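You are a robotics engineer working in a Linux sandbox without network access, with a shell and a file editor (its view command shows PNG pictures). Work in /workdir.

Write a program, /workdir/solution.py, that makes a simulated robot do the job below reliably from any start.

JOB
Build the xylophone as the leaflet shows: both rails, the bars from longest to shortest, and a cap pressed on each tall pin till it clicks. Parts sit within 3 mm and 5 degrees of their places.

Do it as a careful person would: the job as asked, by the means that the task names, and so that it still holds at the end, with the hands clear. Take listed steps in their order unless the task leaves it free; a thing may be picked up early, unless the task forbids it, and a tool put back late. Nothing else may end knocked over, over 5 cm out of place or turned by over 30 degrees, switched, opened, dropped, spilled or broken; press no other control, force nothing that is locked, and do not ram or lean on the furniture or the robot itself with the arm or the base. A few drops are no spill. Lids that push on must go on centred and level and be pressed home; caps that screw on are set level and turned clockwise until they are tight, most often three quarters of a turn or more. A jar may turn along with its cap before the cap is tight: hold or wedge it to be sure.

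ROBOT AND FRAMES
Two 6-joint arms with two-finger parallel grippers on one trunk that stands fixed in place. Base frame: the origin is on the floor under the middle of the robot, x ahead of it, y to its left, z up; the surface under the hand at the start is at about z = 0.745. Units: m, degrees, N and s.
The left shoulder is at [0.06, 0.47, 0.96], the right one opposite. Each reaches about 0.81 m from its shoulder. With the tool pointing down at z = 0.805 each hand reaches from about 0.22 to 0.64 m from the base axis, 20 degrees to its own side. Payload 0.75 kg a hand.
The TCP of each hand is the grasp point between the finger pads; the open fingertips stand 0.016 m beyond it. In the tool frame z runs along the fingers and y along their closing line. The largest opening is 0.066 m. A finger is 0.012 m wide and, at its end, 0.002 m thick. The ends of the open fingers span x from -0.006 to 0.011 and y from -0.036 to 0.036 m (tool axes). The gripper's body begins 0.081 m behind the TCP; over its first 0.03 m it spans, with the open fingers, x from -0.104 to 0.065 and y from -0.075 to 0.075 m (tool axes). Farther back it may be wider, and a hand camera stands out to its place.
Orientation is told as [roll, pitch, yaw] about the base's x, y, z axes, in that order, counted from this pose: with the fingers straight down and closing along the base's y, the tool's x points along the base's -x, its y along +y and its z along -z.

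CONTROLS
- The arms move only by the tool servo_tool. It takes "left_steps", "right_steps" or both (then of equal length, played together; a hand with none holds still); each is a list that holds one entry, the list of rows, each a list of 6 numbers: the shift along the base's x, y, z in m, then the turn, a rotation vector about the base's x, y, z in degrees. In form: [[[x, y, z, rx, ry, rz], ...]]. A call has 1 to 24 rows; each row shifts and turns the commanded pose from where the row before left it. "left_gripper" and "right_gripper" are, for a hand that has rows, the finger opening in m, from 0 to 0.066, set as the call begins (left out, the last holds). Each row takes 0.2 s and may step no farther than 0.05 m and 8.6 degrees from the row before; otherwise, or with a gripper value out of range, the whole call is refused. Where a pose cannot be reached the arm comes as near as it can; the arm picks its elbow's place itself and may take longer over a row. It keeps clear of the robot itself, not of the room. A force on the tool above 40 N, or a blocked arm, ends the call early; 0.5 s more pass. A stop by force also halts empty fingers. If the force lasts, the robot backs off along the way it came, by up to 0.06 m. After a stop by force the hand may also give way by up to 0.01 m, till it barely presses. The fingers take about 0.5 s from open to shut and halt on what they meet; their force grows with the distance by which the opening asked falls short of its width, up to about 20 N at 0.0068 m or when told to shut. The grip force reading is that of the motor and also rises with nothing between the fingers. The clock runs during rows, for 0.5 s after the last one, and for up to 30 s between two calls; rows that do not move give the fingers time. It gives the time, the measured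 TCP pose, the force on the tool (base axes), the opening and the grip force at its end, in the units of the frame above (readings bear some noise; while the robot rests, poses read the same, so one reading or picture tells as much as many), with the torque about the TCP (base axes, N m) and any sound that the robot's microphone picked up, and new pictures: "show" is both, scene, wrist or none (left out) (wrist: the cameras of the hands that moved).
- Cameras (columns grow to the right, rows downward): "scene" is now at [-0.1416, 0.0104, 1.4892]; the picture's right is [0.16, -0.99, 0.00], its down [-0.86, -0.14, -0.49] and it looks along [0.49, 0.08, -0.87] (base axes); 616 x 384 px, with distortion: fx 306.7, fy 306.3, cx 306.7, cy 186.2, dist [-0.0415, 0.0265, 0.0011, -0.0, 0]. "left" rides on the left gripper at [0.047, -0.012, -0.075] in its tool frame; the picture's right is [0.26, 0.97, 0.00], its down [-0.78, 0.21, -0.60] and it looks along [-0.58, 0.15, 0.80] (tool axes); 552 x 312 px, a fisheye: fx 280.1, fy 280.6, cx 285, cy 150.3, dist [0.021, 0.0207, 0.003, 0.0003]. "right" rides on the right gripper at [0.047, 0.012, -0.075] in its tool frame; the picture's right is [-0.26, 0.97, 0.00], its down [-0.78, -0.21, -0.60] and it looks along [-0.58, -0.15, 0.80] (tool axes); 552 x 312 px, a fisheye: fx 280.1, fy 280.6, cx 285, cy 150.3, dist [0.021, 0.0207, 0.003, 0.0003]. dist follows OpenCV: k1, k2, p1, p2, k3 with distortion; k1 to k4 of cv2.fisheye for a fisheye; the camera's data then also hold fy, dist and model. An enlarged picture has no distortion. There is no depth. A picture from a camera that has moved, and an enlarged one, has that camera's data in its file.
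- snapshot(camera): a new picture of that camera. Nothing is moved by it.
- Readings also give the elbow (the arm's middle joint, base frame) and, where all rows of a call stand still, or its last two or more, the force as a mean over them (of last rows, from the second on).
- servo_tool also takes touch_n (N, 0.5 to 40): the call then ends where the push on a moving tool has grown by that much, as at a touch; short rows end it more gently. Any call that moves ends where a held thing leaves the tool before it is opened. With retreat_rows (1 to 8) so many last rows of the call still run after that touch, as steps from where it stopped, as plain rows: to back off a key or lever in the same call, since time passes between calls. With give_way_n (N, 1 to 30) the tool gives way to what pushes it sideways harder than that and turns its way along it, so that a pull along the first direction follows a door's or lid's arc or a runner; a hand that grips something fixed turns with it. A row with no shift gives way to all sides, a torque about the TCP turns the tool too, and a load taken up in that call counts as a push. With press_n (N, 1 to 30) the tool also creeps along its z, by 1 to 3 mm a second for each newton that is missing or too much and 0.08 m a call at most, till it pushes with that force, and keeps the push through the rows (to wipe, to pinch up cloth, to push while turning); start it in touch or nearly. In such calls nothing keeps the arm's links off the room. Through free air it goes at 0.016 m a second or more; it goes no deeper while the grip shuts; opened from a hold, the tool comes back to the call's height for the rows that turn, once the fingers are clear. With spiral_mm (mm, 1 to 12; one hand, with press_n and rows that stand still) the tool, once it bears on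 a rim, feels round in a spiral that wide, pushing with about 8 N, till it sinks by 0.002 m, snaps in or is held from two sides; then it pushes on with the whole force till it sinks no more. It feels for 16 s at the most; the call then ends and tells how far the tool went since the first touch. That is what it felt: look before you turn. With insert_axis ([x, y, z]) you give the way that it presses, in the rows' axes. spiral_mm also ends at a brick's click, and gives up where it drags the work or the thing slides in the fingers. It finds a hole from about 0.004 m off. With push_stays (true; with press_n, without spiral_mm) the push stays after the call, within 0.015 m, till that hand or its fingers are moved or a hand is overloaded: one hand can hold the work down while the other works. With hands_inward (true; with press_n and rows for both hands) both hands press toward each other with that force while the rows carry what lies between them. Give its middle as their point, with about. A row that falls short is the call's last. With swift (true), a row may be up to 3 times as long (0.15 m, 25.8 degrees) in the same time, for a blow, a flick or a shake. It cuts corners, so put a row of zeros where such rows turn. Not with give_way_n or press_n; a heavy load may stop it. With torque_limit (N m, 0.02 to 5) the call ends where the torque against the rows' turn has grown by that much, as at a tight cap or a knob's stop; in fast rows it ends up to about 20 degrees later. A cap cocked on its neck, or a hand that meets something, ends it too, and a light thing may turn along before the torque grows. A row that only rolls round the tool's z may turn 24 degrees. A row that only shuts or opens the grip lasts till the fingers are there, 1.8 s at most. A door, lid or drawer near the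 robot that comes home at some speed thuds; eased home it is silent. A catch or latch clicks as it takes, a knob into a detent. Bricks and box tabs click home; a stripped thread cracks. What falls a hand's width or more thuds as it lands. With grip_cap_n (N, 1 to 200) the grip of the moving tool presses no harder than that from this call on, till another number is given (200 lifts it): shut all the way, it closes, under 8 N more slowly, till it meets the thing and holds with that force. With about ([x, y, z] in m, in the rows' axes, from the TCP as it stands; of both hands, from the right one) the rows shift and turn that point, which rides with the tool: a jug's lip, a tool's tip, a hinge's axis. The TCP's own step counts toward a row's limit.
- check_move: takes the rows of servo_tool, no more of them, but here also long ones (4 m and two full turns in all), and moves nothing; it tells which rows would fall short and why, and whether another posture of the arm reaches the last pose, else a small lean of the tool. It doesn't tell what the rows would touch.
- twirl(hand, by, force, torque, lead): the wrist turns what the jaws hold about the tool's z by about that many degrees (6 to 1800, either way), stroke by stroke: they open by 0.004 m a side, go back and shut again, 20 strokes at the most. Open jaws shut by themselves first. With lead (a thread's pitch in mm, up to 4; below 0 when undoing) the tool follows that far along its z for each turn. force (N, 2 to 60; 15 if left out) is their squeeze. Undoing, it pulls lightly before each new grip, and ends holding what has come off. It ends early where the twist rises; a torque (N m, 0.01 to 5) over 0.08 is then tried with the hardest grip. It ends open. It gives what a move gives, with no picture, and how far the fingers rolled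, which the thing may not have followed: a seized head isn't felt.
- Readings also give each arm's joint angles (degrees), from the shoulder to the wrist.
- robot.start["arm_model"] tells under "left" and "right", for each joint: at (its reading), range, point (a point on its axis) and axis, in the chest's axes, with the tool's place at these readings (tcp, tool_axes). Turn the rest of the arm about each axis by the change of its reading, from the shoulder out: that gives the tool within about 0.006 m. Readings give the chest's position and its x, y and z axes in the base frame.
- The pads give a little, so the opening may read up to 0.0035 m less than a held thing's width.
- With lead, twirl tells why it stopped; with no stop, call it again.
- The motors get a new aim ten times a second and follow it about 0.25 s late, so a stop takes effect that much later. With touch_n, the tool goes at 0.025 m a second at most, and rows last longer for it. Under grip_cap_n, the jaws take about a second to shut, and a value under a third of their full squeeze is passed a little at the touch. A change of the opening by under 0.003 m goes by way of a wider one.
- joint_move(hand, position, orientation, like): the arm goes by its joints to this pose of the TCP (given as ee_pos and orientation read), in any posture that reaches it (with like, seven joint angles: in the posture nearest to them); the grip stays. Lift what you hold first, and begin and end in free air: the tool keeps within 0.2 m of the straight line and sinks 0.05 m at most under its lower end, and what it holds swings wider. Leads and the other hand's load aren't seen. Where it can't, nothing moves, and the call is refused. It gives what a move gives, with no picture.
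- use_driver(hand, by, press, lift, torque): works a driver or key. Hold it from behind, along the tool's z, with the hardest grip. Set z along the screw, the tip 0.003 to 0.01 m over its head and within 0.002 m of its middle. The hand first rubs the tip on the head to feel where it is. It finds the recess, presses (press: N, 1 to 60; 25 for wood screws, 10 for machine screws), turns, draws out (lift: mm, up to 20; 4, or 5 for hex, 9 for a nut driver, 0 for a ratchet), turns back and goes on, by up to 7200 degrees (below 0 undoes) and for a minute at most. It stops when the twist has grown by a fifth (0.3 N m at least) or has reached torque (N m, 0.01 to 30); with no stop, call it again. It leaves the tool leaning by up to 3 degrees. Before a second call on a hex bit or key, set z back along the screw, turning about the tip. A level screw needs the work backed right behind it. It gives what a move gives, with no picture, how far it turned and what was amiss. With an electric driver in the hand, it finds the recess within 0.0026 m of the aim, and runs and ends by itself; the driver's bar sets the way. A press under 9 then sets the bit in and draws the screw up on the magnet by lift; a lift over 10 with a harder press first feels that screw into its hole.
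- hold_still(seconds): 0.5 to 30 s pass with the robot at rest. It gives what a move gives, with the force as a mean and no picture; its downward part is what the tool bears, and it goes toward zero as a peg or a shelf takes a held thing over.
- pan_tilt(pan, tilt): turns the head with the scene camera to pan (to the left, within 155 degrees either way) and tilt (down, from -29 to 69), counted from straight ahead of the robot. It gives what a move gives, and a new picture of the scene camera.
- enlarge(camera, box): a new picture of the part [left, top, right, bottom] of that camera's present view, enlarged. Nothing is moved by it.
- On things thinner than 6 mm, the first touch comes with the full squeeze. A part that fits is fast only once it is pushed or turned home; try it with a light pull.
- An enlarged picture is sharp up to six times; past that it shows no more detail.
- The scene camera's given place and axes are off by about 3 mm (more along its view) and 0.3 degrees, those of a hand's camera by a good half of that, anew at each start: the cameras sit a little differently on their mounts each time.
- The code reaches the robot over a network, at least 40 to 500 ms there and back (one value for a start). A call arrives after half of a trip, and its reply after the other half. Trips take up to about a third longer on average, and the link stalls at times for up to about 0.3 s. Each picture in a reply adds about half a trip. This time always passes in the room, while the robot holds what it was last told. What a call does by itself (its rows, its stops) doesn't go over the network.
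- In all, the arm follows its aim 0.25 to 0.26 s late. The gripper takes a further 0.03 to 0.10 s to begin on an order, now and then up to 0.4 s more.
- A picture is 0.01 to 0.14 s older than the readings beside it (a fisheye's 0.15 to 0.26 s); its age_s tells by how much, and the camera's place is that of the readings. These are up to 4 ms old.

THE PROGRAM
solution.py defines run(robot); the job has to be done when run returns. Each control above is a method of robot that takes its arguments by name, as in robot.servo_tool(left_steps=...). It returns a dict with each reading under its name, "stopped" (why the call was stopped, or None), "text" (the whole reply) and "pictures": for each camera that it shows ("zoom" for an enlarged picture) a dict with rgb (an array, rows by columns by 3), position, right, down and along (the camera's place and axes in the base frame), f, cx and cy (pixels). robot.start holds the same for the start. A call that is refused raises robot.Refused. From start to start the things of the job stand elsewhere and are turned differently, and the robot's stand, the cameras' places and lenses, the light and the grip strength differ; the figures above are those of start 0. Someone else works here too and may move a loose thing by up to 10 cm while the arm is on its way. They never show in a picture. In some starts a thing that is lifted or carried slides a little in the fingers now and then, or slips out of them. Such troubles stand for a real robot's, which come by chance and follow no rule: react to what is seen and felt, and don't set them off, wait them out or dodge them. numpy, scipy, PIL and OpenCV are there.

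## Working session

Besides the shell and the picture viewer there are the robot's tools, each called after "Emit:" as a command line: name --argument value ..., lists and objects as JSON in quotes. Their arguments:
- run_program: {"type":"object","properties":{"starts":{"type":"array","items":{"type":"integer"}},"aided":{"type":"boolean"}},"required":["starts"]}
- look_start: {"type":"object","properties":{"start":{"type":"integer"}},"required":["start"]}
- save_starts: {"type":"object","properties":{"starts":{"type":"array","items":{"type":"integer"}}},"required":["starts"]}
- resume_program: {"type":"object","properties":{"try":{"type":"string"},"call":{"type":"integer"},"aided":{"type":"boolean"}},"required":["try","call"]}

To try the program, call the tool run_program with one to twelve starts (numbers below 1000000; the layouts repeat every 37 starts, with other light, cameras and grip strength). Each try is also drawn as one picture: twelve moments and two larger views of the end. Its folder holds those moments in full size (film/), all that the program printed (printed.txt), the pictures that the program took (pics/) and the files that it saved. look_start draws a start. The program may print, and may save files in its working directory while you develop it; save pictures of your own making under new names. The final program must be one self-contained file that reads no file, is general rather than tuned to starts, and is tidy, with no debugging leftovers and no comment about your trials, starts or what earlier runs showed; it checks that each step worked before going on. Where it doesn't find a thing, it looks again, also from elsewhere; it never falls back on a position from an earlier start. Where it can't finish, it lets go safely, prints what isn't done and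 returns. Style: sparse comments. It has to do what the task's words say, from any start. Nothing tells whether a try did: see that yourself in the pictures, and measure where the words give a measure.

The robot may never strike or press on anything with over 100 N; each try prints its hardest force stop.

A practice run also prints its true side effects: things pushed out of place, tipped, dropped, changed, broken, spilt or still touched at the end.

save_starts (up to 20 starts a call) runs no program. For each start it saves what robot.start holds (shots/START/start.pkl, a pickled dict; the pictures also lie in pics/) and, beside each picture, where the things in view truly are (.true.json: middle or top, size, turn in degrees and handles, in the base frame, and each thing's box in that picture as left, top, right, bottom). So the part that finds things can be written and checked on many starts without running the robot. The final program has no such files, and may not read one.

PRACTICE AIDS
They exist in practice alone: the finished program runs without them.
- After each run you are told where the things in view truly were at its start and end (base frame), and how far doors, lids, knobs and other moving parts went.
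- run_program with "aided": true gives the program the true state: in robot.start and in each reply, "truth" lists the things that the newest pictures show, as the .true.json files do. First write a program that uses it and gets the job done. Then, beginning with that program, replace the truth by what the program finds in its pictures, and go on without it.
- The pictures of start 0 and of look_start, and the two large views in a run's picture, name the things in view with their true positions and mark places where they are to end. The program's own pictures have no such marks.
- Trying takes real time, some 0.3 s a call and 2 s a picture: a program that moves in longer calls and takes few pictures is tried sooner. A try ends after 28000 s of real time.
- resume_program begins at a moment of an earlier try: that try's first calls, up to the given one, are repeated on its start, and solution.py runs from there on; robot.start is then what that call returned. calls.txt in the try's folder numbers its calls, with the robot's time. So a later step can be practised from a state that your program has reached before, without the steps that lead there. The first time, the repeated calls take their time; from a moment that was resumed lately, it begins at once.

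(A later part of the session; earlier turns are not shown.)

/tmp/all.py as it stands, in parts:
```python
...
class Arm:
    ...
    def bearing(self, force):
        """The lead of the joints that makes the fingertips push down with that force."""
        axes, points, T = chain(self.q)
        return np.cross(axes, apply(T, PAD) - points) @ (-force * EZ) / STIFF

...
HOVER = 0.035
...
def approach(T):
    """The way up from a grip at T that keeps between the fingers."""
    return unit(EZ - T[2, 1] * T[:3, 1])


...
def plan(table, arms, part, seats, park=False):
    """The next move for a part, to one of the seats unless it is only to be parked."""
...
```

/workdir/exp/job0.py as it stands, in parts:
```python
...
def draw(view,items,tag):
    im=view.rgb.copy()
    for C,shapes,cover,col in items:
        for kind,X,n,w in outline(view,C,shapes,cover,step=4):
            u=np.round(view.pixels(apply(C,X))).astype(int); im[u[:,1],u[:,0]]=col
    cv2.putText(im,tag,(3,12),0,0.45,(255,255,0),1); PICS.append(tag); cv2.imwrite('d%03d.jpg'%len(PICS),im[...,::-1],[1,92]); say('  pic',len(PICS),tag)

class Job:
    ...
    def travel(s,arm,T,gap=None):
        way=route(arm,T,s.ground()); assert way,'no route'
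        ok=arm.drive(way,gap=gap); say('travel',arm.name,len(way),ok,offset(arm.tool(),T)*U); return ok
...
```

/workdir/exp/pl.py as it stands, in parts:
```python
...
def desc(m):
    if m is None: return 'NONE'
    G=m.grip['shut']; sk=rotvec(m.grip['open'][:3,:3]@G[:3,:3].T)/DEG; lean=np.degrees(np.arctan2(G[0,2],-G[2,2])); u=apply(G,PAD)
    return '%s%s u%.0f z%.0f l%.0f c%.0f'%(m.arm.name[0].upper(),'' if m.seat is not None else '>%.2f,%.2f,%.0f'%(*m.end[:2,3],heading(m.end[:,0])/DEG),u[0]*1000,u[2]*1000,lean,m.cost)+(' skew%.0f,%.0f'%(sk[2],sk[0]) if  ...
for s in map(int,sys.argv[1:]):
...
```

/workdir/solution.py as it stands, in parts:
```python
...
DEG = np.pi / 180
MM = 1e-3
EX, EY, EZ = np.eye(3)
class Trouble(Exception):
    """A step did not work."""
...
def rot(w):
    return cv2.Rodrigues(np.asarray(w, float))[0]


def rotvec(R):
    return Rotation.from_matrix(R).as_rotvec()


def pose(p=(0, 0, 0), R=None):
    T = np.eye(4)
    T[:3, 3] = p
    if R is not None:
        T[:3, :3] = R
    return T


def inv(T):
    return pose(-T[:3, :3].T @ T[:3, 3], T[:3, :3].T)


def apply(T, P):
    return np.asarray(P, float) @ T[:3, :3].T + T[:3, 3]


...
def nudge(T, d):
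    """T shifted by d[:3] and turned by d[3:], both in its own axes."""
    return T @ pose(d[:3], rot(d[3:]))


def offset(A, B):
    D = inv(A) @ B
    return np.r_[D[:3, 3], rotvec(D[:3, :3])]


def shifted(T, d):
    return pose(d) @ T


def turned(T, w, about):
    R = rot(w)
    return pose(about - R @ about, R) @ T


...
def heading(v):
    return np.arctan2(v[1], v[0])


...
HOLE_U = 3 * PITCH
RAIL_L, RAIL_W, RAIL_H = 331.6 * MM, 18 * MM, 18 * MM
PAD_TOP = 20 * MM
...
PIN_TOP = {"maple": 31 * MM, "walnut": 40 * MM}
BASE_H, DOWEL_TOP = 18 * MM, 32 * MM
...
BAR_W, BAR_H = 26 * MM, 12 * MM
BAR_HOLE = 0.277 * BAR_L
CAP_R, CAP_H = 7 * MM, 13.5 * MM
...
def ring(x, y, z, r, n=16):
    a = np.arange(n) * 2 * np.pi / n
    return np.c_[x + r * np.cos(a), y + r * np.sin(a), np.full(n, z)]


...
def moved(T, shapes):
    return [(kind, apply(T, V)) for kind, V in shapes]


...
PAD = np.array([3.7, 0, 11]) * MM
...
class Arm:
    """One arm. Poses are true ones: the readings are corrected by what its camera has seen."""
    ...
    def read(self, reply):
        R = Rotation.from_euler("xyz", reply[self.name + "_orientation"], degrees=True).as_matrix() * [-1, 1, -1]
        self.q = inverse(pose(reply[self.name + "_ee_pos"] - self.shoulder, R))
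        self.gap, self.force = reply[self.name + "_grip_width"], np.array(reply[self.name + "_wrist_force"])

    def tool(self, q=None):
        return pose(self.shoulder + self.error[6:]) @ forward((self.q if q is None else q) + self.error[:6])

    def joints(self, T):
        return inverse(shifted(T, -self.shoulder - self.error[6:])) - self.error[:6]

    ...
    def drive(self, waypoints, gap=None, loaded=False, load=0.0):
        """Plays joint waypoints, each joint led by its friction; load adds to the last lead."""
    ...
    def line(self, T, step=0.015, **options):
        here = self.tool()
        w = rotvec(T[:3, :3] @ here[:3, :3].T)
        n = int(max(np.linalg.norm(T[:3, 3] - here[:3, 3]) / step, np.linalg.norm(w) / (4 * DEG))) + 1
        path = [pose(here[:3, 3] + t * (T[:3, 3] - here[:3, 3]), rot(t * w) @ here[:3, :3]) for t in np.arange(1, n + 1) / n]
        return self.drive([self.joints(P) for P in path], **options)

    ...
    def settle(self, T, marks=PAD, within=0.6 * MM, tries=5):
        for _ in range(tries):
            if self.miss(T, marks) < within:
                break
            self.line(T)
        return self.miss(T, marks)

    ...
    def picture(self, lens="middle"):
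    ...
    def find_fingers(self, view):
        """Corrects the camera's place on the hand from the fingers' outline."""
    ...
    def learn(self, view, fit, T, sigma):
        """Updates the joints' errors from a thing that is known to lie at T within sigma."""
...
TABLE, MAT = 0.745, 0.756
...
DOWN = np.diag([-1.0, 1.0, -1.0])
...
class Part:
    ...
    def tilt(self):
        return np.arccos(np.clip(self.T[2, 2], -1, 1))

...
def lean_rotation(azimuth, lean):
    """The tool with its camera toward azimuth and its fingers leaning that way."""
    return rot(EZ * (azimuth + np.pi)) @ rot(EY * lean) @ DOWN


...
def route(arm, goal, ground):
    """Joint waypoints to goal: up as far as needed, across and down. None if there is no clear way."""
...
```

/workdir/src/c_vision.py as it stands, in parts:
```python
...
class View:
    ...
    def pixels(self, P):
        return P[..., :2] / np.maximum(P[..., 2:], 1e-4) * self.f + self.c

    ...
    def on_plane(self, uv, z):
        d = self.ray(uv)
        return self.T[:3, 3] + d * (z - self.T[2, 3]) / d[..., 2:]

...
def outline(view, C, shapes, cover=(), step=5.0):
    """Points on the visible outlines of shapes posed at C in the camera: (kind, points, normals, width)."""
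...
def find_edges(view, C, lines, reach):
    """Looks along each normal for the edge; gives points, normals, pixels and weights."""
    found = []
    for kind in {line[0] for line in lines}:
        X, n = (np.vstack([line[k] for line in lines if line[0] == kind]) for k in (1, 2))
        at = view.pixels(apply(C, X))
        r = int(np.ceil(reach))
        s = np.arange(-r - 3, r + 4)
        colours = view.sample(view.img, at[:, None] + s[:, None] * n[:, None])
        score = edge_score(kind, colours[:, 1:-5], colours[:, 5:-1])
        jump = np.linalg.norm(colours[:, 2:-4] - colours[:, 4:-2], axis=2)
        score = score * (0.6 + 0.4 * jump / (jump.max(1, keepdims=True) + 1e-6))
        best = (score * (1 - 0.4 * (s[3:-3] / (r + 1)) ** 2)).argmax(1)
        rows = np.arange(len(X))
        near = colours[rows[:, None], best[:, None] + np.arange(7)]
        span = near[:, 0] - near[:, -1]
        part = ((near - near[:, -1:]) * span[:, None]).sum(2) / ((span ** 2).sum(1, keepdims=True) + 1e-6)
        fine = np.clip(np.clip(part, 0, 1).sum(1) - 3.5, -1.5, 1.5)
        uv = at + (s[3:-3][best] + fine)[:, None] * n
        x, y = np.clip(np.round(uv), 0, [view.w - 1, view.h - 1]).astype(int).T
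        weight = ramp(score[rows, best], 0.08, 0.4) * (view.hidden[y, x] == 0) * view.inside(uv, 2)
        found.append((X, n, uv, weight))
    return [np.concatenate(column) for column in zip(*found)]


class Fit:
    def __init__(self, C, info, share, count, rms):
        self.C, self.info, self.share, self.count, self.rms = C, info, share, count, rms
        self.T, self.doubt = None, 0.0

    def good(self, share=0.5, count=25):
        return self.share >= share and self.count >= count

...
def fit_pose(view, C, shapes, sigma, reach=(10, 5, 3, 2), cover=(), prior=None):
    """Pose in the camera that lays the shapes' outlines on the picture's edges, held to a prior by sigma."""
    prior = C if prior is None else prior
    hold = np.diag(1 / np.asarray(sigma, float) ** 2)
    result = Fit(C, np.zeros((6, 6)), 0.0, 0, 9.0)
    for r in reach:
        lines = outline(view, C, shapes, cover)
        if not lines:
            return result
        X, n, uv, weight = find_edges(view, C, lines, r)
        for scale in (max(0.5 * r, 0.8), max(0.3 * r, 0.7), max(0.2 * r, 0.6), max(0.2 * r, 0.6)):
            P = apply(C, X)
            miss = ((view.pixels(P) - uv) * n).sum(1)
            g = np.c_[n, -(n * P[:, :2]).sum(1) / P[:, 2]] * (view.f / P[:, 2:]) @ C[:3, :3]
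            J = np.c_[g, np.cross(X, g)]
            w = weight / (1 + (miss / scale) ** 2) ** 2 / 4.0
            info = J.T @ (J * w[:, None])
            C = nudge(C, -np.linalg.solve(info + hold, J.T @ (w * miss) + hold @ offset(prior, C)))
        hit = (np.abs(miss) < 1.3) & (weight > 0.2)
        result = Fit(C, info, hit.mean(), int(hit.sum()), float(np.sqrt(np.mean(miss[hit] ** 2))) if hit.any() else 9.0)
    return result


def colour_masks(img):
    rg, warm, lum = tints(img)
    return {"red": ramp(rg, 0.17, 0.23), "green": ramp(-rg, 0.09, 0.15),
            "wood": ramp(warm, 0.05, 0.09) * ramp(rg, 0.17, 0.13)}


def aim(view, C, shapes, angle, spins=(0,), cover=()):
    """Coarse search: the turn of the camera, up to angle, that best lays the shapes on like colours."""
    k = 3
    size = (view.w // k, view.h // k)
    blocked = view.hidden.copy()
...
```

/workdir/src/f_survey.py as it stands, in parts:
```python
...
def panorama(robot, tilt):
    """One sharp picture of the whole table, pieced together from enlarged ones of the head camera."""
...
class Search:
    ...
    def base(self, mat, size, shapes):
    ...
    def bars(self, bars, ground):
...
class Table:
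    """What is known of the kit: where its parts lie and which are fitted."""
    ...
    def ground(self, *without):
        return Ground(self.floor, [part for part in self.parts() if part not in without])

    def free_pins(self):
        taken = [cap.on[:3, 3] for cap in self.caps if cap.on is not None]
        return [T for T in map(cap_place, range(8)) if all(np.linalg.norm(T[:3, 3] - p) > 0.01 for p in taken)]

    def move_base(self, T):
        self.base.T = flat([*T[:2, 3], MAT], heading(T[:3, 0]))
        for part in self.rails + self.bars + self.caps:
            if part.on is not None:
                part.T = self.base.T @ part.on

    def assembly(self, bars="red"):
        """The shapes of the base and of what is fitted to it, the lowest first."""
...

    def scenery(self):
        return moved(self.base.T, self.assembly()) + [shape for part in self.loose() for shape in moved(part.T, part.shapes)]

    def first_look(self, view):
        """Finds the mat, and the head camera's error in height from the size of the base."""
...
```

View /tmp/m.png

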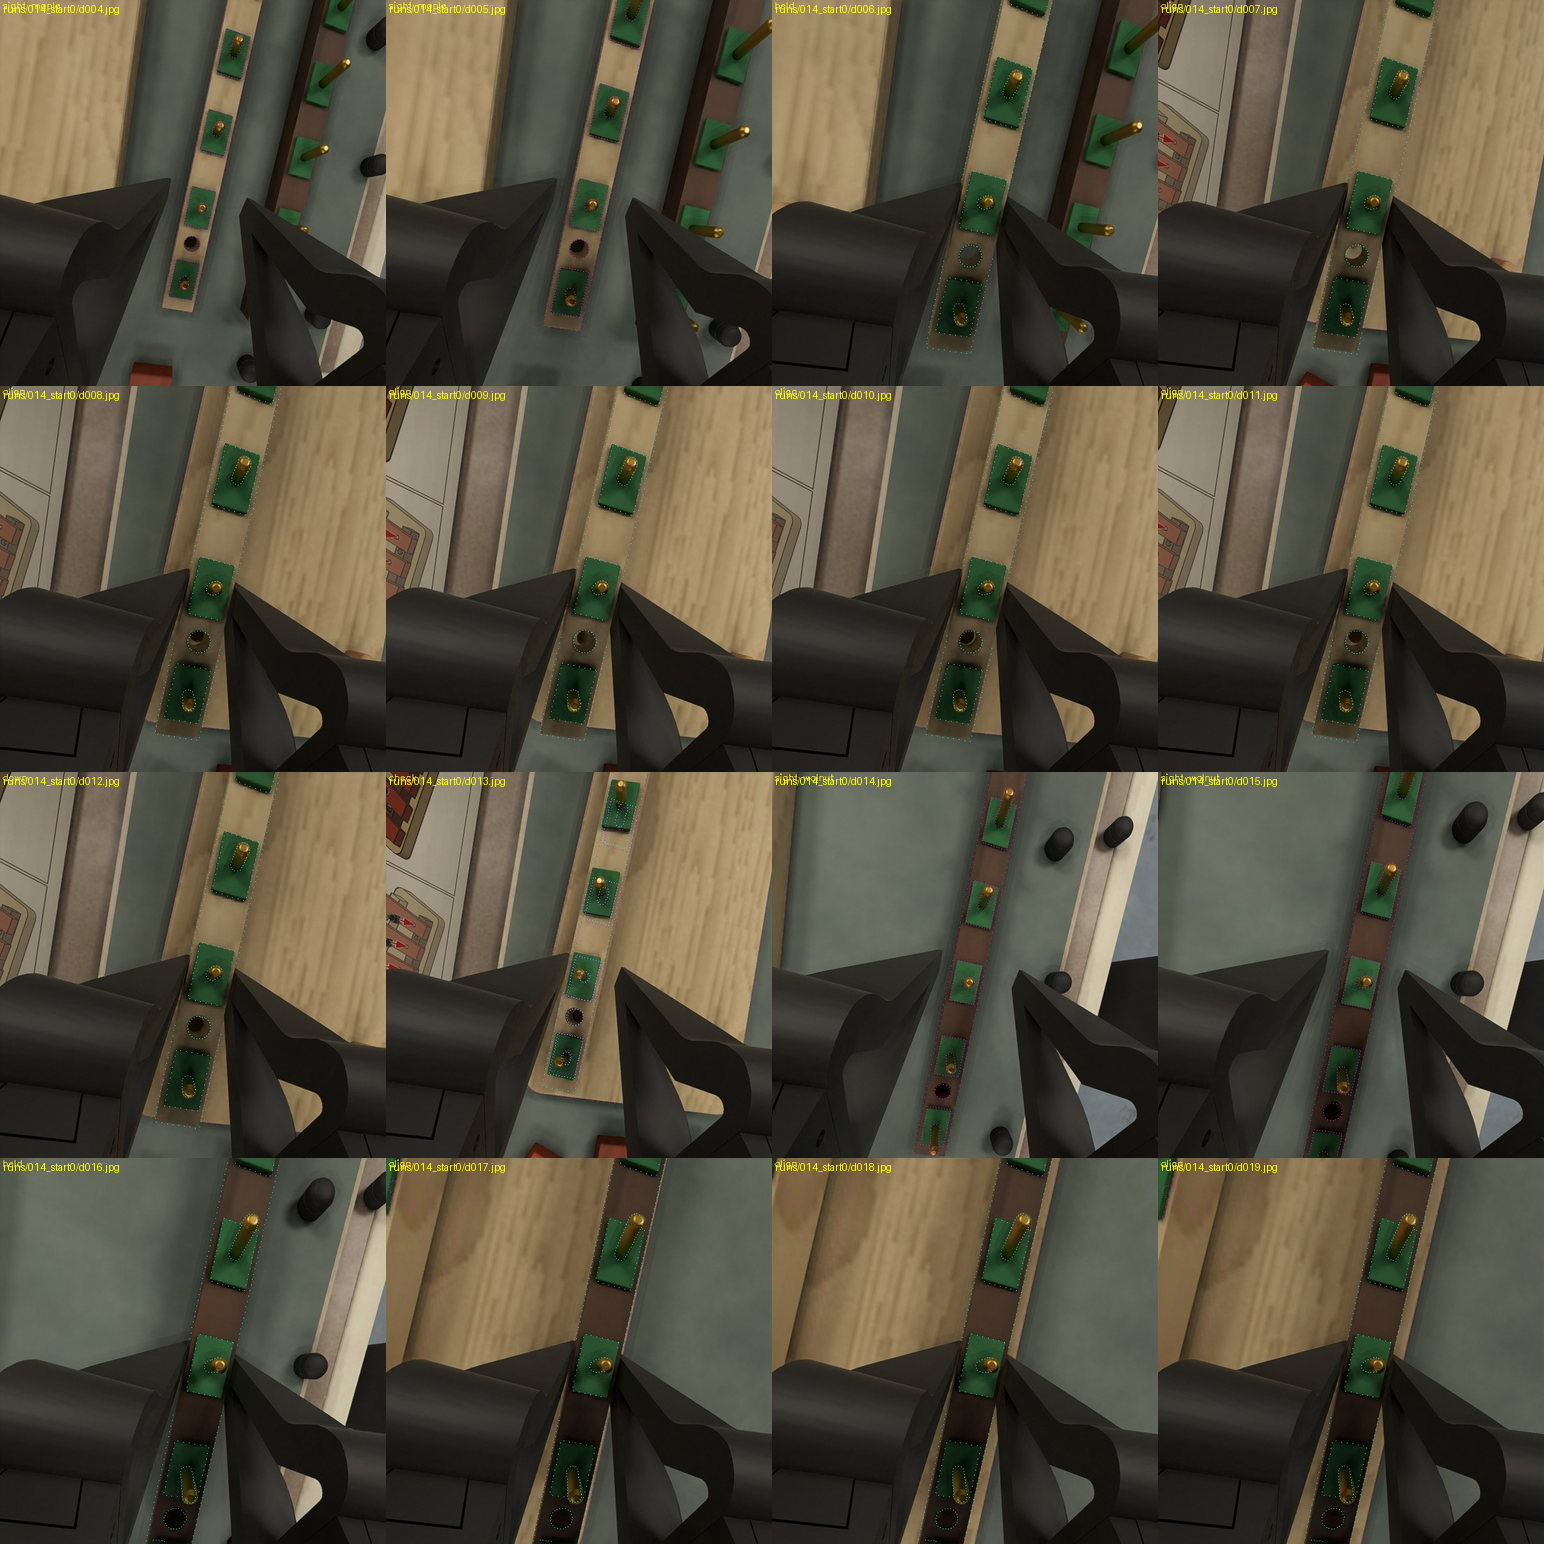

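```bash
cd /workdir; python3 - <<'E'
import re
p='src/c_vision.py'; s=open(p).read()
s=s.replace('''        found.append((X, n, uv, weight))
''','''        found.append((X, n, uv, weight, np.full(len(X), kind)))
''').replace('gives points, normals, pixels and weights.','gives points, normals, pixels, weights and kinds.')
s=s.replace('X, n, uv, weight = find_edges(view, C, lines, r)','X, n, uv, weight, kinds = find_edges(view, C, lines, r)')
s=s.replace('''        self.T, self.doubt = None, 0.0
''','''        self.T, self.doubt, self.kinds = None, 0.0, {}
''')
s=s.replace('''if hit.any() else 9.0)
    return result
''','''if hit.any() else 9.0)
        result.kinds = {kind: hit[kinds == kind].mean() for kind in set(kinds)}
    return result


def locate(view, T, shapes, about, sigma, far, cover=()):
    """Fits shapes that lie within far (m) of the pose T; sigma holds for the point about, in their axes."""
    C = inv(view.T) @ T @ pose(about)
    first = np.clip(far * view.f / np.linalg.norm(C[:3, 3]), 4, 36)
    reach = np.geomspace(first, 2, int(2 * np.log(first)) + 1)
    fit = fit_pose(view, C, moved(pose(-np.asarray(about)), shapes), sigma, reach, cover)
    fit.T = view.T @ fit.C @ pose(-np.asarray(about))
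    return fit
''')
open(p,'w').write(s)
E
cat > src/h_job.py <<'E'


# ---------------------------------------------------------------- looking with a hand's camera

def spans(mm, degrees):
    return np.r_[np.broadcast_to(mm, 3) * MM, np.broadcast_to(degrees, 3) * DEG]


def gripped(arm):
    """Where the held part is, by the joints' readings."""
    return arm.tool() @ arm.held


def held_cover(arm):
    return [apply(inv(arm.eye) @ arm.held, V) for _, V in arm.part.shapes] if arm.part else []


def orient(table, arm, view, coarse=False):
    """Corrects the arm's readings by how the known things lie in its picture."""
    F = pose(view.on_plane([view.w / 2, view.h * 0.4], MAT))
    shapes, C, cover = moved(inv(F), table.scenery(arm.part)), inv(view.T) @ F, held_cover(arm)
    if coarse:
        C = aim(view, C, shapes, 12 * DEG, np.array([0, -2.5, 2.5, -5, 5]) * DEG, cover)
    fit = fit_pose(view, C, shapes, spans(10, 3.5), (14, 10, 7, 5, 3, 2), cover)
    e = offset(view.T @ fit.C, F) * U  #DBG
    ok = fit.good(0.5, 60) and arm.learn(view, fit, F, spans([1.2, 1.2, 0.3], [0.1, 0.1, 0.4]))
    say("orient", fit.share, fit.count, e, ok, *([arm.error[:6] / DEG, arm.error[6:] / MM] if coarse else []))  #DBG
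    if coarse or not ok: draw(view, "orient", (view.T @ fit.C, shapes, cover))  #DBG
    return ok


def plain(part, fit):
    """Whether the fit shows the marks that make it that part."""
    if part.kind == "rail":
        return fit.kinds.get("green", 0) > 0.55 or fit.good(0.7)
    return fit.good(0.55, 20)


def see_held(arm, view):
    """Finds how the part sits in the fingers, also if it has slid."""
    part = arm.part
    about = apply(inv(arm.held), PAD)
    sigma = spans([3, 1, 3], [2, 5, 2])
    fit = locate(view, gripped(arm), part.shapes, about, sigma, 3 * MM)
    if not (plain(part, fit) and fit.kinds.get("hole", 1) > 0.3 or fit.kinds.get("green", 0) > 0.75):
        slid = [arm.tool() @ turned(shifted(arm.held, shift), EY * tip * DEG, PAD)
                for shift in np.array([[0, 0, 0], [7, 0, 0], [-7, 0, 0], [0, 0, 5]]) * MM for tip in (0, -10, 10, -22, 22)]
        fit = max([fit] + [locate(view, T, part.shapes, about, 2 * sigma, 5 * MM) for T in slid], key=Fit.worth)
        say("  searched for the held part")  #DBG
    say("held", fit.share, fit.count, fit.rms, fit.kinds, offset(gripped(arm) @ pose(about), fit.T @ pose(about)) * U, "gap", arm.gap / MM)  #DBG
    if not plain(part, fit):
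        draw(view, "held?", (fit.T, part.shapes))  #DBG
        raise Trouble(f"{part.name} is not seen in the fingers")
    arm.held = inv(arm.tool()) @ fit.T


def see_base(table, arm, view, B, slack):
    """The base's pose near the hand, given that it is within about slack (mm) of B."""
    about = apply(inv(B), apply(arm.tool(), PAD)) * [1, 1, 0] + EZ * 0.04
    shapes, cover = table.assembly(None), held_cover(arm)
    fit = locate(view, B, shapes, about, spans(slack, [0.25, 0.25, 0.3 * slack]), 1.5 * slack * MM, cover)
    say("base", fit.share, fit.count, fit.rms, fit.kinds, offset(B @ pose(about), fit.T @ pose(about)) * U, "sd", np.sqrt(np.diag(np.linalg.inv(fit.info + np.diag(1 / spans(slack, [0.25, 0.25, 0.3 * slack]) ** 2))))[[0, 1, 2, 5]] * U[[0, 1, 2, 5]])  #DBG
    draw(view, "base", (fit.T, shapes, cover), *([(gripped(arm), arm.part.shapes)] if arm.part else []))  #DBG
    if not fit.good(0.35, 25):
        raise Trouble("the base is not where it was")
    return fit.T


def see_cap(table, view, cap):
    fit = locate(view, cap.T, cap.shapes, EZ * CAP_H / 2, spans([8, 8, 1.5], 0.1), 8 * MM)
    return fit


def see_loose(table, arm, part, T):
    """The pose of a loose part that should lie at T under the hand."""
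    view = arm.picture("middle")
    orient(table, arm, view)
    middle = EZ * min(part.size[2], RAIL_H) / 2
    if part.kind == "cap":
        view = arm.picture("close")
        fit = locate(view, T, part.shapes, middle, spans([8, 8, 1.5], 0.1), 8 * MM)
        keep("cap", view, T, arm)  #DBG
    else:
        fit = locate(view, T, part.shapes, middle, spans([6, 5, 4], [4, 2, 4]), 5 * MM)
        if not fit.good(0.8) or part.tilt() > 5 * DEG:
            starts = [nudge(T @ pose(middle), [shift, 0, 0, roll * DEG, 0, 0]) @ pose(-middle)
                      for shift in (0, -0.008, 0.008) for roll in (0, -20, 20, -40, 40)]
            fits = [locate(view, start, part.shapes, middle, spans([8, 8, 4], [12, 4, 6]), 8 * MM) for start in starts]
            fit = max([fit] + fits, key=Fit.worth)
    say("sight", part.name, fit.share, fit.count, fit.rms, fit.kinds, offset(T, fit.T) * U)  #DBG
    draw(view, "sight " + part.name, (fit.T, part.shapes))  #DBG
    if not plain(part, fit):
        raise Trouble(f"{part.name} is not where it was")
    return fit.T


# ---------------------------------------------------------------- setting a part on its pins

class Seating:
    """Threads a held part onto its pins, the first of its holes before the second."""

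    def __init__(self, table, move):
        self.table, self.arm, self.part, self.seat = table, move.arm, move.part, move.seat
        self.base = table.base.T
        if self.part.kind == "rail":
            self.holes = np.outer([1, -1], EX) * HOLE_U * np.sign(apply(inv(self.arm.held), PAD)[0])
            self.rises = np.array([1, 1]) * (DOWEL_TOP - BASE_H)
        elif self.part.kind == "bar":
            self.holes = np.outer([-1, 1], EX) * BAR_HOLE[table.bars.index(self.part)] * np.sign(self.seat[0, 0])
            self.rises = np.array([PIN_TOP["walnut"], PIN_TOP["maple"]]) - PAD_TOP
        else:
            self.holes, self.rises = np.zeros((1, 3)), np.array([PIN_TOP["walnut"] - PAD_TOP - BAR_H])

    def place(self):
        return self.base @ self.seat

    def stance(self, first, second=None):
        """The tool's pose with the holes at these heights over their seats."""
        tip = 0 if second is None else (first - second) / (self.holes[1, 0] - self.holes[0, 0])
        return self.place() @ turned(pose(EZ * first), EY * tip, self.holes[0] + EZ * first) @ inv(self.arm.held)

    def misses(self):
        """Where each hole is from its seat."""
        return apply(inv(self.place()) @ gripped(self.arm), self.holes) - self.holes

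    def look(self, lens, slack):
        view = self.arm.picture(lens)
        see_held(self.arm, view)
        self.base = see_base(self.table, self.arm, view, self.base, slack)
        say("  misses", self.misses().ravel() / MM)  #DBG

    def hover(self, first, second, within):
        arm = self.arm
        e = arm.settle(self.stance(first, second), apply(arm.held, self.holes[:1]), within, tries=4)
        say("  hover", e / MM, self.misses().ravel() / MM)  #DBG

    def thread(self, k, first, second):
        """Lowers hole k onto its pin, stirring under a light load while it hangs on the pin's top."""
        arm, T = self.arm, self.stance(first, second)
        arm.line(T, step=3 * MM, loaded=True)
        say("  thread", k, self.misses().ravel() / MM)  #DBG
        for radius in np.array([0, 1.2, 2.2, 3.2]) * MM:
            if self.misses()[k, 2] < self.rises[k] - 4 * MM:
                return True
            path = [shifted(T, d) for d in ring(0, 0, 0, radius, 8 if radius else 1)] + [T]
            arm.drive([arm.joints(P) for P in path], loaded=True, load=arm.bearing(1.0))
            say("  stir", radius / MM, self.misses().ravel() / MM)  #DBG
        return self.misses()[k, 2] < self.rises[k] - 4 * MM

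    def sway(self, first, second, reach):
        """Swings the second hole to and fro about the first."""
        arm, T = self.arm, self.stance(first, second)
        pivot, arm_length = apply(self.place(), self.holes[0]), 2 * abs(self.holes[0, 0])
        path = [turned(T, EZ * t * reach / arm_length, pivot) for t in (0, 0.5, 1, 0.5, 0, -0.5, -1, -0.5, 0)]
        arm.drive([arm.joints(P) for P in path], loaded=True)
        say("  sway", reach / MM, self.misses().ravel() / MM)  #DBG

    def two_holes(self):
        arm, (one, two) = self.arm, self.rises
        rail = self.part.kind == "rail"
        clear = two + (5 if rail else 2.5) * MM
        for attempt in range(4):
            self.hover(one + 3 * MM, max(one + 3 * MM, clear + 8 * MM), 0.9 * MM)
            self.look("wide" if rail else "middle", 1.5)
            self.hover(one + 2 * MM, max(one + 2 * MM, clear + 7 * MM), 0.9 * MM)
            if self.thread(0, one - 8 * MM, clear):
                for reach in np.array([1.5, 3, 4.5]) * MM:
                    arm.line(self.stance(one - 8 * MM, clear), loaded=True)
                    say("  second", self.misses().ravel() / MM)  #DBG
                    depth = two - 7 * MM
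                    first = min(one - 8 * MM, depth + (0 if rail else 2 * MM))
                    arm.line(self.stance(first, depth), step=2 * MM, loaded=True)
                    say("  lowered", self.misses().ravel() / MM)  #DBG
                    self.sway(first, depth, reach)
                    self.look("wide" if rail else "middle", 1.5)
                    inside = self.misses()[:, 2] < self.rises - 3.5 * MM
                    if inside.all():
                        arm.line(self.stance(-1 * MM, -1 * MM), step=3 * MM, loaded=True)
                        say("  home", self.misses().ravel() / MM)  #DBG
                        return
                    if not inside[0]:
                        break
            arm.line(self.stance(one + 6 * MM, one + 10 * MM), step=5 * MM, loaded=True)
            arm.drive([arm.q])
            self.look("wide", 3)
        raise Trouble(f"{self.part.name} does not go onto its pins")

    def upright(self):
        """Turns the cap's seat to suit the way that the cap is held."""
        R = (inv(self.base) @ gripped(self.arm))[:3, :3]
        self.seat = pose(self.seat[:3, 3], rot(np.cross(R[:, 2], EZ)) @ R)

    def one_hole(self):
        arm, rise = self.arm, self.rises[0]
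        for attempt in range(4):
            self.hover(rise + 3 * MM, None, 0.7 * MM)
            self.look("middle", 1.5)
            self.hover(rise + 2 * MM, None, 0.6 * MM)
            arm.clicked = False
            self.thread(0, 0, None)
            self.look("middle", 1.0)
            for force in (4, 8, 12, 16, 20, 25):
                if arm.clicked:
                    break
                arm.drive([arm.joints(self.stance(0))] * 2, loaded=True, load=arm.bearing(force))
                say("  press", force, self.misses().ravel() / MM, arm.force)  #DBG
            self.look("middle", 1.0)
            arm.drive([arm.q] * 2, loaded=True)
            say("  eased", self.misses().ravel() / MM)  #DBG
            if arm.clicked:
                return
            arm.line(self.stance(rise + 6 * MM), step=5 * MM, loaded=True)
            arm.drive([arm.q])
        raise Trouble("a cap does not click home")


# ---------------------------------------------------------------- the job

class Job:
    def __init__(self, robot):
        self.robot, self.table = robot, Table()
        self.arms = [Arm(robot, "left"), Arm(robot, "right")]
        self.out, self.calibrated = list(self.arms), []

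    def drive_to(self, arm, T, gap=None):
        for _ in range(3):
            way = route(arm, T, self.table.ground(arm.part))
            if way is None:
                say("  no route")  #DBG
                above = pose([0.42, 0.2 * arm.side, 0.92], lean_rotation(-40 * DEG * arm.side, 15 * DEG))
                arm.drive(route(arm, above, self.table.ground(arm.part)) or [arm.q])
            elif arm.drive(way, gap=gap):
                say("travel", arm.name, len(way), offset(arm.tool(), T) * U)  #DBG
                return
        raise Trouble(f"the {arm.name} arm does not get there")

    def park(self, but=None):
        for arm in [arm for arm in self.out if arm is not but]:
            self.drive_to(arm, pose([0.22, 0.52 * arm.side, 1.1], DOWN))
            self.out.remove(arm)

    def travel(self, arm, T, gap=None):
        self.park(but=arm)
        self.out = [arm]
        self.drive_to(arm, T, gap)

    def survey(self):
        self.park()
        table, view = self.table, panorama(self.robot, 50)
        if table.mat is None:
            table.first_look(view)
        view.T = shifted(view.told, table.head_error)
        table.look(view)
        say("survey", len(table.loose()), "loose;", len(table.caps), "caps", [p.name for p in table.rails + table.bars if p.T is None])  #DBG
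        draw(view, "survey", (pose(), table.scenery()))  #DBG

    def calibrate(self, arm):
        """Learns the arm's errors from looks at the kit in several postures."""
        seen = 0
        for x, y, z, azimuth, lean in ((0.45, 0.08, 0.9, 0, 30), (0.47, 0.14, 0.88, -100, 25), (0.43, 0.1, 0.88, 70, 20),
                                       (0.45, 0.12, 0.93, -40, 25), (0.45, 0.2, 0.93, 30, 25)):
            self.travel(arm, pose([x, y * arm.side, z], lean_rotation(azimuth * DEG * arm.side, lean * DEG)), 0.05)
            view = arm.picture("wide")
            if not seen:
                f = arm.find_fingers(arm.picture("middle"))
                say("fingers", f.share, f.count, arm.eye[:3, 3] / MM)  #DBG
                view.T = arm.tool() @ arm.eye
            seen += orient(self.table, arm, view, coarse=True)
            if seen == 3:
                self.calibrated.append(arm)
                return
        raise Trouble(f"the {arm.name} hand's camera does not find the kit")

    def pick(self, move):
        """Takes the part up; False if it lies otherwise than planned."""
        arm, part, grip = move.arm, move.part, move.grip
        over = lambda T, height: shifted(T @ grip["open"], approach(T @ grip["open"]) * height)
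        self.travel(arm, over(move.start, HOVER), move.gap)
        T = see_loose(self.table, arm, part, move.start)
        change = offset(move.start, T)
        if np.linalg.norm(change[:3]) > 0.007 or np.linalg.norm(change[3:]) > 7 * DEG:
            part.T = T
            return False
        arm.line(over(T, 0.012), step=0.008)
        arm.settle(over(T, 0.010), within=MM, tries=2)
        arm.line(over(T, 0), step=0.005)
        e = arm.settle(over(T, 0), within=0.9 * MM, tries=2)
        say("  at grip", e / MM, offset(over(T, 0), arm.tool()) * U)  #DBG
        arm.grip(0)
        say("  gripped", arm.gap / MM, offset(over(T, 0), arm.tool()) * U)  #DBG
        if not -3.6 * MM < arm.gap - grip["width"] < 2.5 * MM:
            arm.grip(0)
        if not -3.6 * MM < arm.gap - grip["width"] < 2.5 * MM:
            arm.grip(move.gap)
            raise Trouble(f"the fingers missed {part.name}")
        held = inv(arm.tool()) @ T @ grip["open"] @ inv(grip["shut"])
        arm.part, arm.width = part, arm.gap
        arm.held = shifted(held, EY * (inv(grip["shut"]) - held)[1, 3]) if part.kind == "cap" else held
        arm.line(shifted(arm.tool(), EZ * 0.02), step=0.007)
        view = arm.picture("close" if part.kind == "cap" else "middle")
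        see_held(arm, view)
        draw(view, "held", (gripped(arm), part.shapes))  #DBG
        return True

    def release(self, arm, extra=0.007):
        gap, arm.part = arm.width + extra, None
        arm.grip(gap)
        arm.line(shifted(arm.tool(), approach(arm.tool()) * HOVER), step=0.007)

    def put_down(self, move):
        arm, part = move.arm, move.part
        self.travel(arm, shifted(move.end, EZ * 0.02) @ inv(arm.held))
        view = arm.picture("middle")
        see_held(arm, view)
        orient(self.table, arm, view)
        arm.line(move.end @ inv(arm.held), step=0.005, loaded=True)
        say("  put down", offset(move.end, gripped(arm)) * U)  #DBG
        self.release(arm, 0.012)
        part.T = move.settled

    def mount(self, move):
        table, arm, part = self.table, move.arm, move.part
        seating = Seating(table, move)
        self.travel(arm, seating.stance(seating.rises[0] + 0.016))
        seating.look("wide", 4)
        if part.kind == "cap":
            seating.upright()
            seating.one_hole()
        else:
            seating.two_holes()
        self.release(arm)
        part.T = seating.place()
        view = arm.picture("wide" if part.kind == "rail" else "middle")
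        fit = locate(view, part.T, part.shapes, np.zeros(3), spans(3, 2), 4 * MM)
        say("check", fit.share, fit.count, fit.kinds, offset(part.T, fit.T) * U)  #DBG
        draw(view, "check", (fit.T, part.shapes))  #DBG
        part.on = seating.seat
        table.move_base(table.base.T)

    def set_aside(self, arm):
        """Lays a held part down at a free spot, or failing that, where it is."""
        raise SystemExit("set aside")

    def next_move(self):
        table = self.table
        for part in table.rails + table.bars:
            if part.on is None:
                if part.T is None:
                    raise Trouble(f"{part.name} is not in sight")
                return plan(table, self.arms, part, [table.seats[part]])
        caps = [cap for cap in table.caps if cap.on is None]
        if not caps:
            raise Trouble("no loose cap is in sight")
        cap = max(caps, key=lambda cap: cap.T[1, 3])
        return plan(table, self.arms, cap, table.free_pins()[:1])

    def step(self):
        move = self.next_move()
        if move is None:
            raise Trouble("no grip reaches the next part")
        say("MOVE", move.part.name, describe(move))  #DBG
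        if move.arm not in self.calibrated:
            self.calibrate(move.arm)
        if self.pick(move):
            self.put_down(move) if move.seat is None else self.mount(move)

    def build(self):
        troubles = 0
        stale = self.table.mat is None
        while self.table.free_pins() and troubles < 3:
            try:
                if stale:
                    self.survey()
                    stale = False
                checkpoint(self)  #DBG
                self.step()
            except Trouble as trouble:
                say("TROUBLE", trouble)  #DBG
                troubles, stale = troubles + 1, True
                for arm in self.arms:
                    if arm.part:
                        self.set_aside(arm)
        self.park()


def run(robot):
    Job(robot).build()
E
python3 - <<'E'
p='/workdir/src/f_survey.py'; s=open(p).read()
s=s.replace('''    def scenery(self):
        return moved(self.base.T, self.assembly()) + [shape for part in self.loose() for shape in moved(part.T, part.shapes)]
''','''    def scenery(self, but=None):
        loose = [shape for part in self.loose() if part is not but for shape in moved(part.T, part.shapes)]
        return moved(self.base.T, self.assembly()) + loose
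''')
open(p,'w').write(s)
E
cat > src/z_debug.py <<'E'


import pickle, time, os, traceback, copy
U = np.r_[[1000] * 3, [1 / DEG] * 3]
LOGF = None; NPIC = [0]; CALLS = [0, 0.0]; RESUME = None; STOP = None; DRAW = True
def fmt(x):
    if isinstance(x, np.ndarray): return '[' + ' '.join('%.1f' % v for v in x.ravel()) + ']'
    if isinstance(x, dict): return ' '.join('%s:%.2f' % (str(k)[:3], v) for k, v in sorted(x.items()))
    return '%.2f' % x if isinstance(x, float) else str(x)
def say(*a):
    if LOGF: LOGF.write(' '.join(map(fmt, a)) + '\n'); LOGF.flush()
def draw(view, tag, *items):
    if not DRAW or not LOGF: return
    im = view.rgb.copy()
    for it, col in zip(items, [(255, 0, 255), (0, 255, 255), (255, 255, 0)]):
        C = inv(view.T) @ it[0]
        for kind, X, n, w in outline(view, C, it[1], it[2] if len(it) > 2 else (), step=4):
            u = np.round(view.pixels(apply(C, X))).astype(int); im[u[:, 1], u[:, 0]] = col
    NPIC[0] += 1; cv2.putText(im, '%d %s' % (NPIC[0], tag), (3, im.shape[0] - 6), 0, 0.6, (255, 255, 0), 2)
    cv2.imwrite('d%03d.jpg' % NPIC[0], im[..., ::-1], [1, 90]); say('  pic', NPIC[0], tag)
def keep(tag, view, *more):
    more = [dict(eye=m.eye, gap=m.gap, tool=m.tool(), held=m.held) if isinstance(m, Arm) else m for m in more]
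    if LOGF: pickle.dump(dict(rgb=view.rgb, f=view.f, c=view.c, T=view.T, hidden=np.packbits(view.hidden > 0), more=more), open('%s%03d.pkl' % (tag, NPIC[0] + 1), 'wb'))
def describe(m):
    G = m.grip['shut']; sk = rotvec(m.grip['open'][:3, :3] @ G[:3, :3].T) / DEG; lean = np.degrees(np.arctan2(G[0, 2], -G[2, 2])); u = apply(G, PAD)
    return '%s from %.3f,%.3f,%.3f t%.0f %s u%.0f z%.0f l%.0f c%.0f gap%.0f call%d t%.0f' % (m.arm.name, *m.start[:3, 3], m.part.tilt() / DEG, 'to seat' if m.seat is not None else 'to %.2f,%.2f,%.0f' % (*m.end[:2, 3], heading(m.end[:, 0]) / DEG), u[0] * 1000, u[2] * 1000, lean, m.cost, m.gap * 1000, *CALLS) + (' skew%.0f,%.0f' % (sk[2], sk[0]) if abs(sk).max() > 1 else '')
class Counted:
    def __init__(s, robot): s.r = robot; s.start = robot.start; s.Refused = robot.Refused
    def __getattr__(s, name):
        f = getattr(s.r, name)
        def call(*a, **k):
            CALLS[0] += 1; reply = f(*a, **k); CALLS[1] = reply.get('clock', CALLS[1]); return reply
        return call
class Saver(pickle.Pickler):
    def persistent_id(s, o):
        if isinstance(o, Counted): return 'robot'
        if isinstance(o, type) and o.__name__ in ('Job', 'Arm', 'Table', 'Part'): return o.__name__
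def checkpoint(job):
    import gzip
    if LOGF:
        with gzip.open('state%04d.gz' % CALLS[0], 'wb', 1) as f: Saver(f).dump(job)
    if STOP and STOP(job): job.park(); raise SystemExit('stop')
def load(path, robot):
    import gzip
    class Loader(pickle.Unpickler):
        def persistent_load(s, k): return robot if k == 'robot' else globals()[k]
    return Loader(gzip.open(path)).load()
real_run = run
def run(robot):
    global LOGF
    LOGF = open('log.txt', 'w'); robot = Counted(robot); t0 = time.time()
    try:
        if RESUME: CALLS[0] = int(RESUME[-7:-3]); load(RESUME, robot).build()
        else: real_run(robot)
    except SystemExit as e: say('EXIT', e); print('exit', e)
    except Exception: say(traceback.format_exc()); print(traceback.format_exc()[-600:])
    say('END calls', CALLS[0], 'clock', CALLS[1], 'real', time.time() - t0, 'cpu', time.process_time()); LOGF.close()
E
cat > mk.sh <<'E'
#!/bin/bash
# mk.sh [python lines appended]  -> debug build ; mk.sh final -> clean build
cd /workdir
if [ "$1" = final ]; then cat src/[a-y]_*.py | grep -v '#DBG$' > solution.py; else cat src/[a-z]_*.py > solution.py; for l in "$@"; do echo "$l" >> solution.py; done; fi
python3 -m py_compile solution.py && wc -l solution.py
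E
chmod +x mk.sh; ./mk.sh 'STOP=lambda j: j.table.bars[1].on is not None'; head -5 runs/014_start0/calls.txt | cut -c1-200
```

```text
1680 solution.py
1 4.7 s servo_tool
2 6.7 s servo_tool
3 11.4 s servo_tool
4 12.2 s servo_tool
5 13.4 s pan_tilt
```

Emit:
run_program --starts '[0,5]'

```text
start 0: the program ran to its end; ended at 315 s after 193 calls; force stops 0; side effects: none; picture: runs/017_start0/film.png
truly, at the start (base frame, m): xylophone base middle [0.535, -0.02, 0.772], turned -90.0 degrees; walnut pin rail middle [0.365, -0.02, 0.776], turned -90.0 degrees; maple pin rail middle [0.418, -0.02, 0.771], turned -90.0 degrees; longest padauk bar middle [0.62, 0.287, 0.762], turned 65.0 degrees; second padauk bar middle [0.481, 0.276, 0.762], turned -90.0 degrees; third padauk bar middle [0.538, 0.273, 0.762], turned -90.0 degrees; fourth padauk bar middle [0.424, 0.269, 0.762], turned -90.0 degrees; fifth padauk bar middle [0.573, -0.36, 0.762], turned 79.0 degrees; sixth padauk bar middle [0.393, -0.408, 0.762], turned -12.0 degrees; seventh padauk bar middle [0.667, -0.332, 0.758], turned 122.0 degrees; shortest padauk bar middle [0.481, -0.294, 0.762], turned -90.0 degrees; pin cap middle [0.36, 0.184, 0.763], turned -157.0 degrees; pin cap middle [0.306, 0.03, 0.763], turned 110.0 degrees; pin cap middle [0.319, 0.14, 0.763], turned 66.0 degrees; pin cap middle [0.421, 0.389, 0.752], turned -180.0 degrees; pin cap middle [0.326, -0.05, 0.763], turned -55.0 degrees
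truly, at the end (base frame, m): xylophone base middle [0.536, -0.02, 0.772], turned -90.0 degrees; walnut pin rail middle [0.495, -0.02, 0.794], turned -87.0 degrees; maple pin rail middle [0.578, -0.019, 0.789], turned -93.0 degrees; longest padauk bar middle [0.537, 0.128, 0.8], turned 0.0 degrees; second padauk bar middle [0.537, 0.084, 0.8], turned 0.0 degrees; third padauk bar middle [0.538, 0.273, 0.762], turned -90.0 degrees; fourth padauk bar middle [0.424, 0.269, 0.762], turned -90.0 degrees; fifth padauk bar middle [0.573, -0.36, 0.762], turned 79.0 degrees; sixth padauk bar middle [0.393, -0.408, 0.762], turned -11.0 degrees; seventh padauk bar middle [0.667, -0.332, 0.758], turned 122.0 degrees; shortest padauk bar middle [0.481, -0.294, 0.762], turned -90.0 degrees; pin cap middle [0.36, 0.184, 0.763], turned -157.0 degrees; pin cap middle [0.306, 0.03, 0.763], turned 110.0 degrees; pin cap middle [0.319, 0.14, 0.763], turned 67.0 degrees; pin cap middle [0.421, 0.389, 0.752], turned -180.0 degrees; pin cap middle [0.326, -0.05, 0.763], turned -55.0 degrees
exit stop

start 5: the program ran to its end; ended at 307 s after 184 calls; force stops 0; side effects: none; picture: runs/017_start5/film.png
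truly, at the start (base frame, m): xylophone base middle [0.535, -0.02, 0.772], turned -90.0 degrees; walnut pin rail middle [0.365, -0.02, 0.776], turned -90.0 degrees; maple pin rail middle [0.418, -0.02, 0.771], turned -90.0 degrees; longest padauk bar middle [0.632, 0.372, 0.762], turned -78.0 degrees; second padauk bar middle [0.481, 0.276, 0.762], turned -90.0 degrees; third padauk bar middle [0.474, 0.407, 0.757], turned 14.0 degrees; fourth padauk bar middle [0.327, 0.248, 0.762], turned -94.0 degrees; fifth padauk bar middle [0.538, -0.305, 0.762], turned -90.0 degrees; sixth padauk bar middle [0.427, -0.332, 0.762], turned -176.0 degrees; seventh padauk bar middle [0.654, -0.337, 0.76], turned 136.0 degrees; shortest padauk bar middle [0.36, -0.44, 0.759], turned -141.0 degrees; pin cap middle [0.326, -0.069, 0.763], turned -138.0 degrees; pin cap middle [0.289, 0.039, 0.752], turned -94.0 degrees; pin cap middle [0.437, 0.332, 0.763], turned 159.0 degrees; pin cap middle [0.408, 0.279, 0.763], turned -50.0 degrees; pin cap middle [0.569, -0.405, 0.763], turned 69.0 degrees
truly, at the end (base frame, m): xylophone base middle [0.535, -0.02, 0.772], turned -90.0 degrees; walnut pin rail middle [0.493, -0.019, 0.794], turned -87.0 degrees; maple pin rail middle [0.576, -0.02, 0.789], turned -93.0 degrees; longest padauk bar middle [0.534, 0.127, 0.8], turned 0.0 degrees; second padauk bar middle [0.535, 0.085, 0.8], turned 0.0 degrees; third padauk bar middle [0.474, 0.408, 0.757], turned 13.0 degrees; fourth padauk bar middle [0.327, 0.248, 0.762], turned -94.0 degrees; fifth padauk bar middle [0.538, -0.305, 0.762], turned -90.0 degrees; sixth padauk bar middle [0.427, -0.332, 0.762], turned -176.0 degrees; seventh padauk bar middle [0.654, -0.337, 0.76],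 turned 136.0 degrees; shortest padauk bar middle [0.36, -0.44, 0.759], turned -141.0 degrees; pin cap middle [0.326, -0.069, 0.763], turned -138.0 degrees; pin cap middle [0.289, 0.039, 0.752], turned -94.0 degrees; pin cap middle [0.437, 0.332, 0.763], turned 159.0 degrees; pin cap middle [0.408, 0.279, 0.763], turned -50.0 degrees; pin cap middle [0.663, -0.245, 0.752], turned -104.0 degrees
exit stop
```

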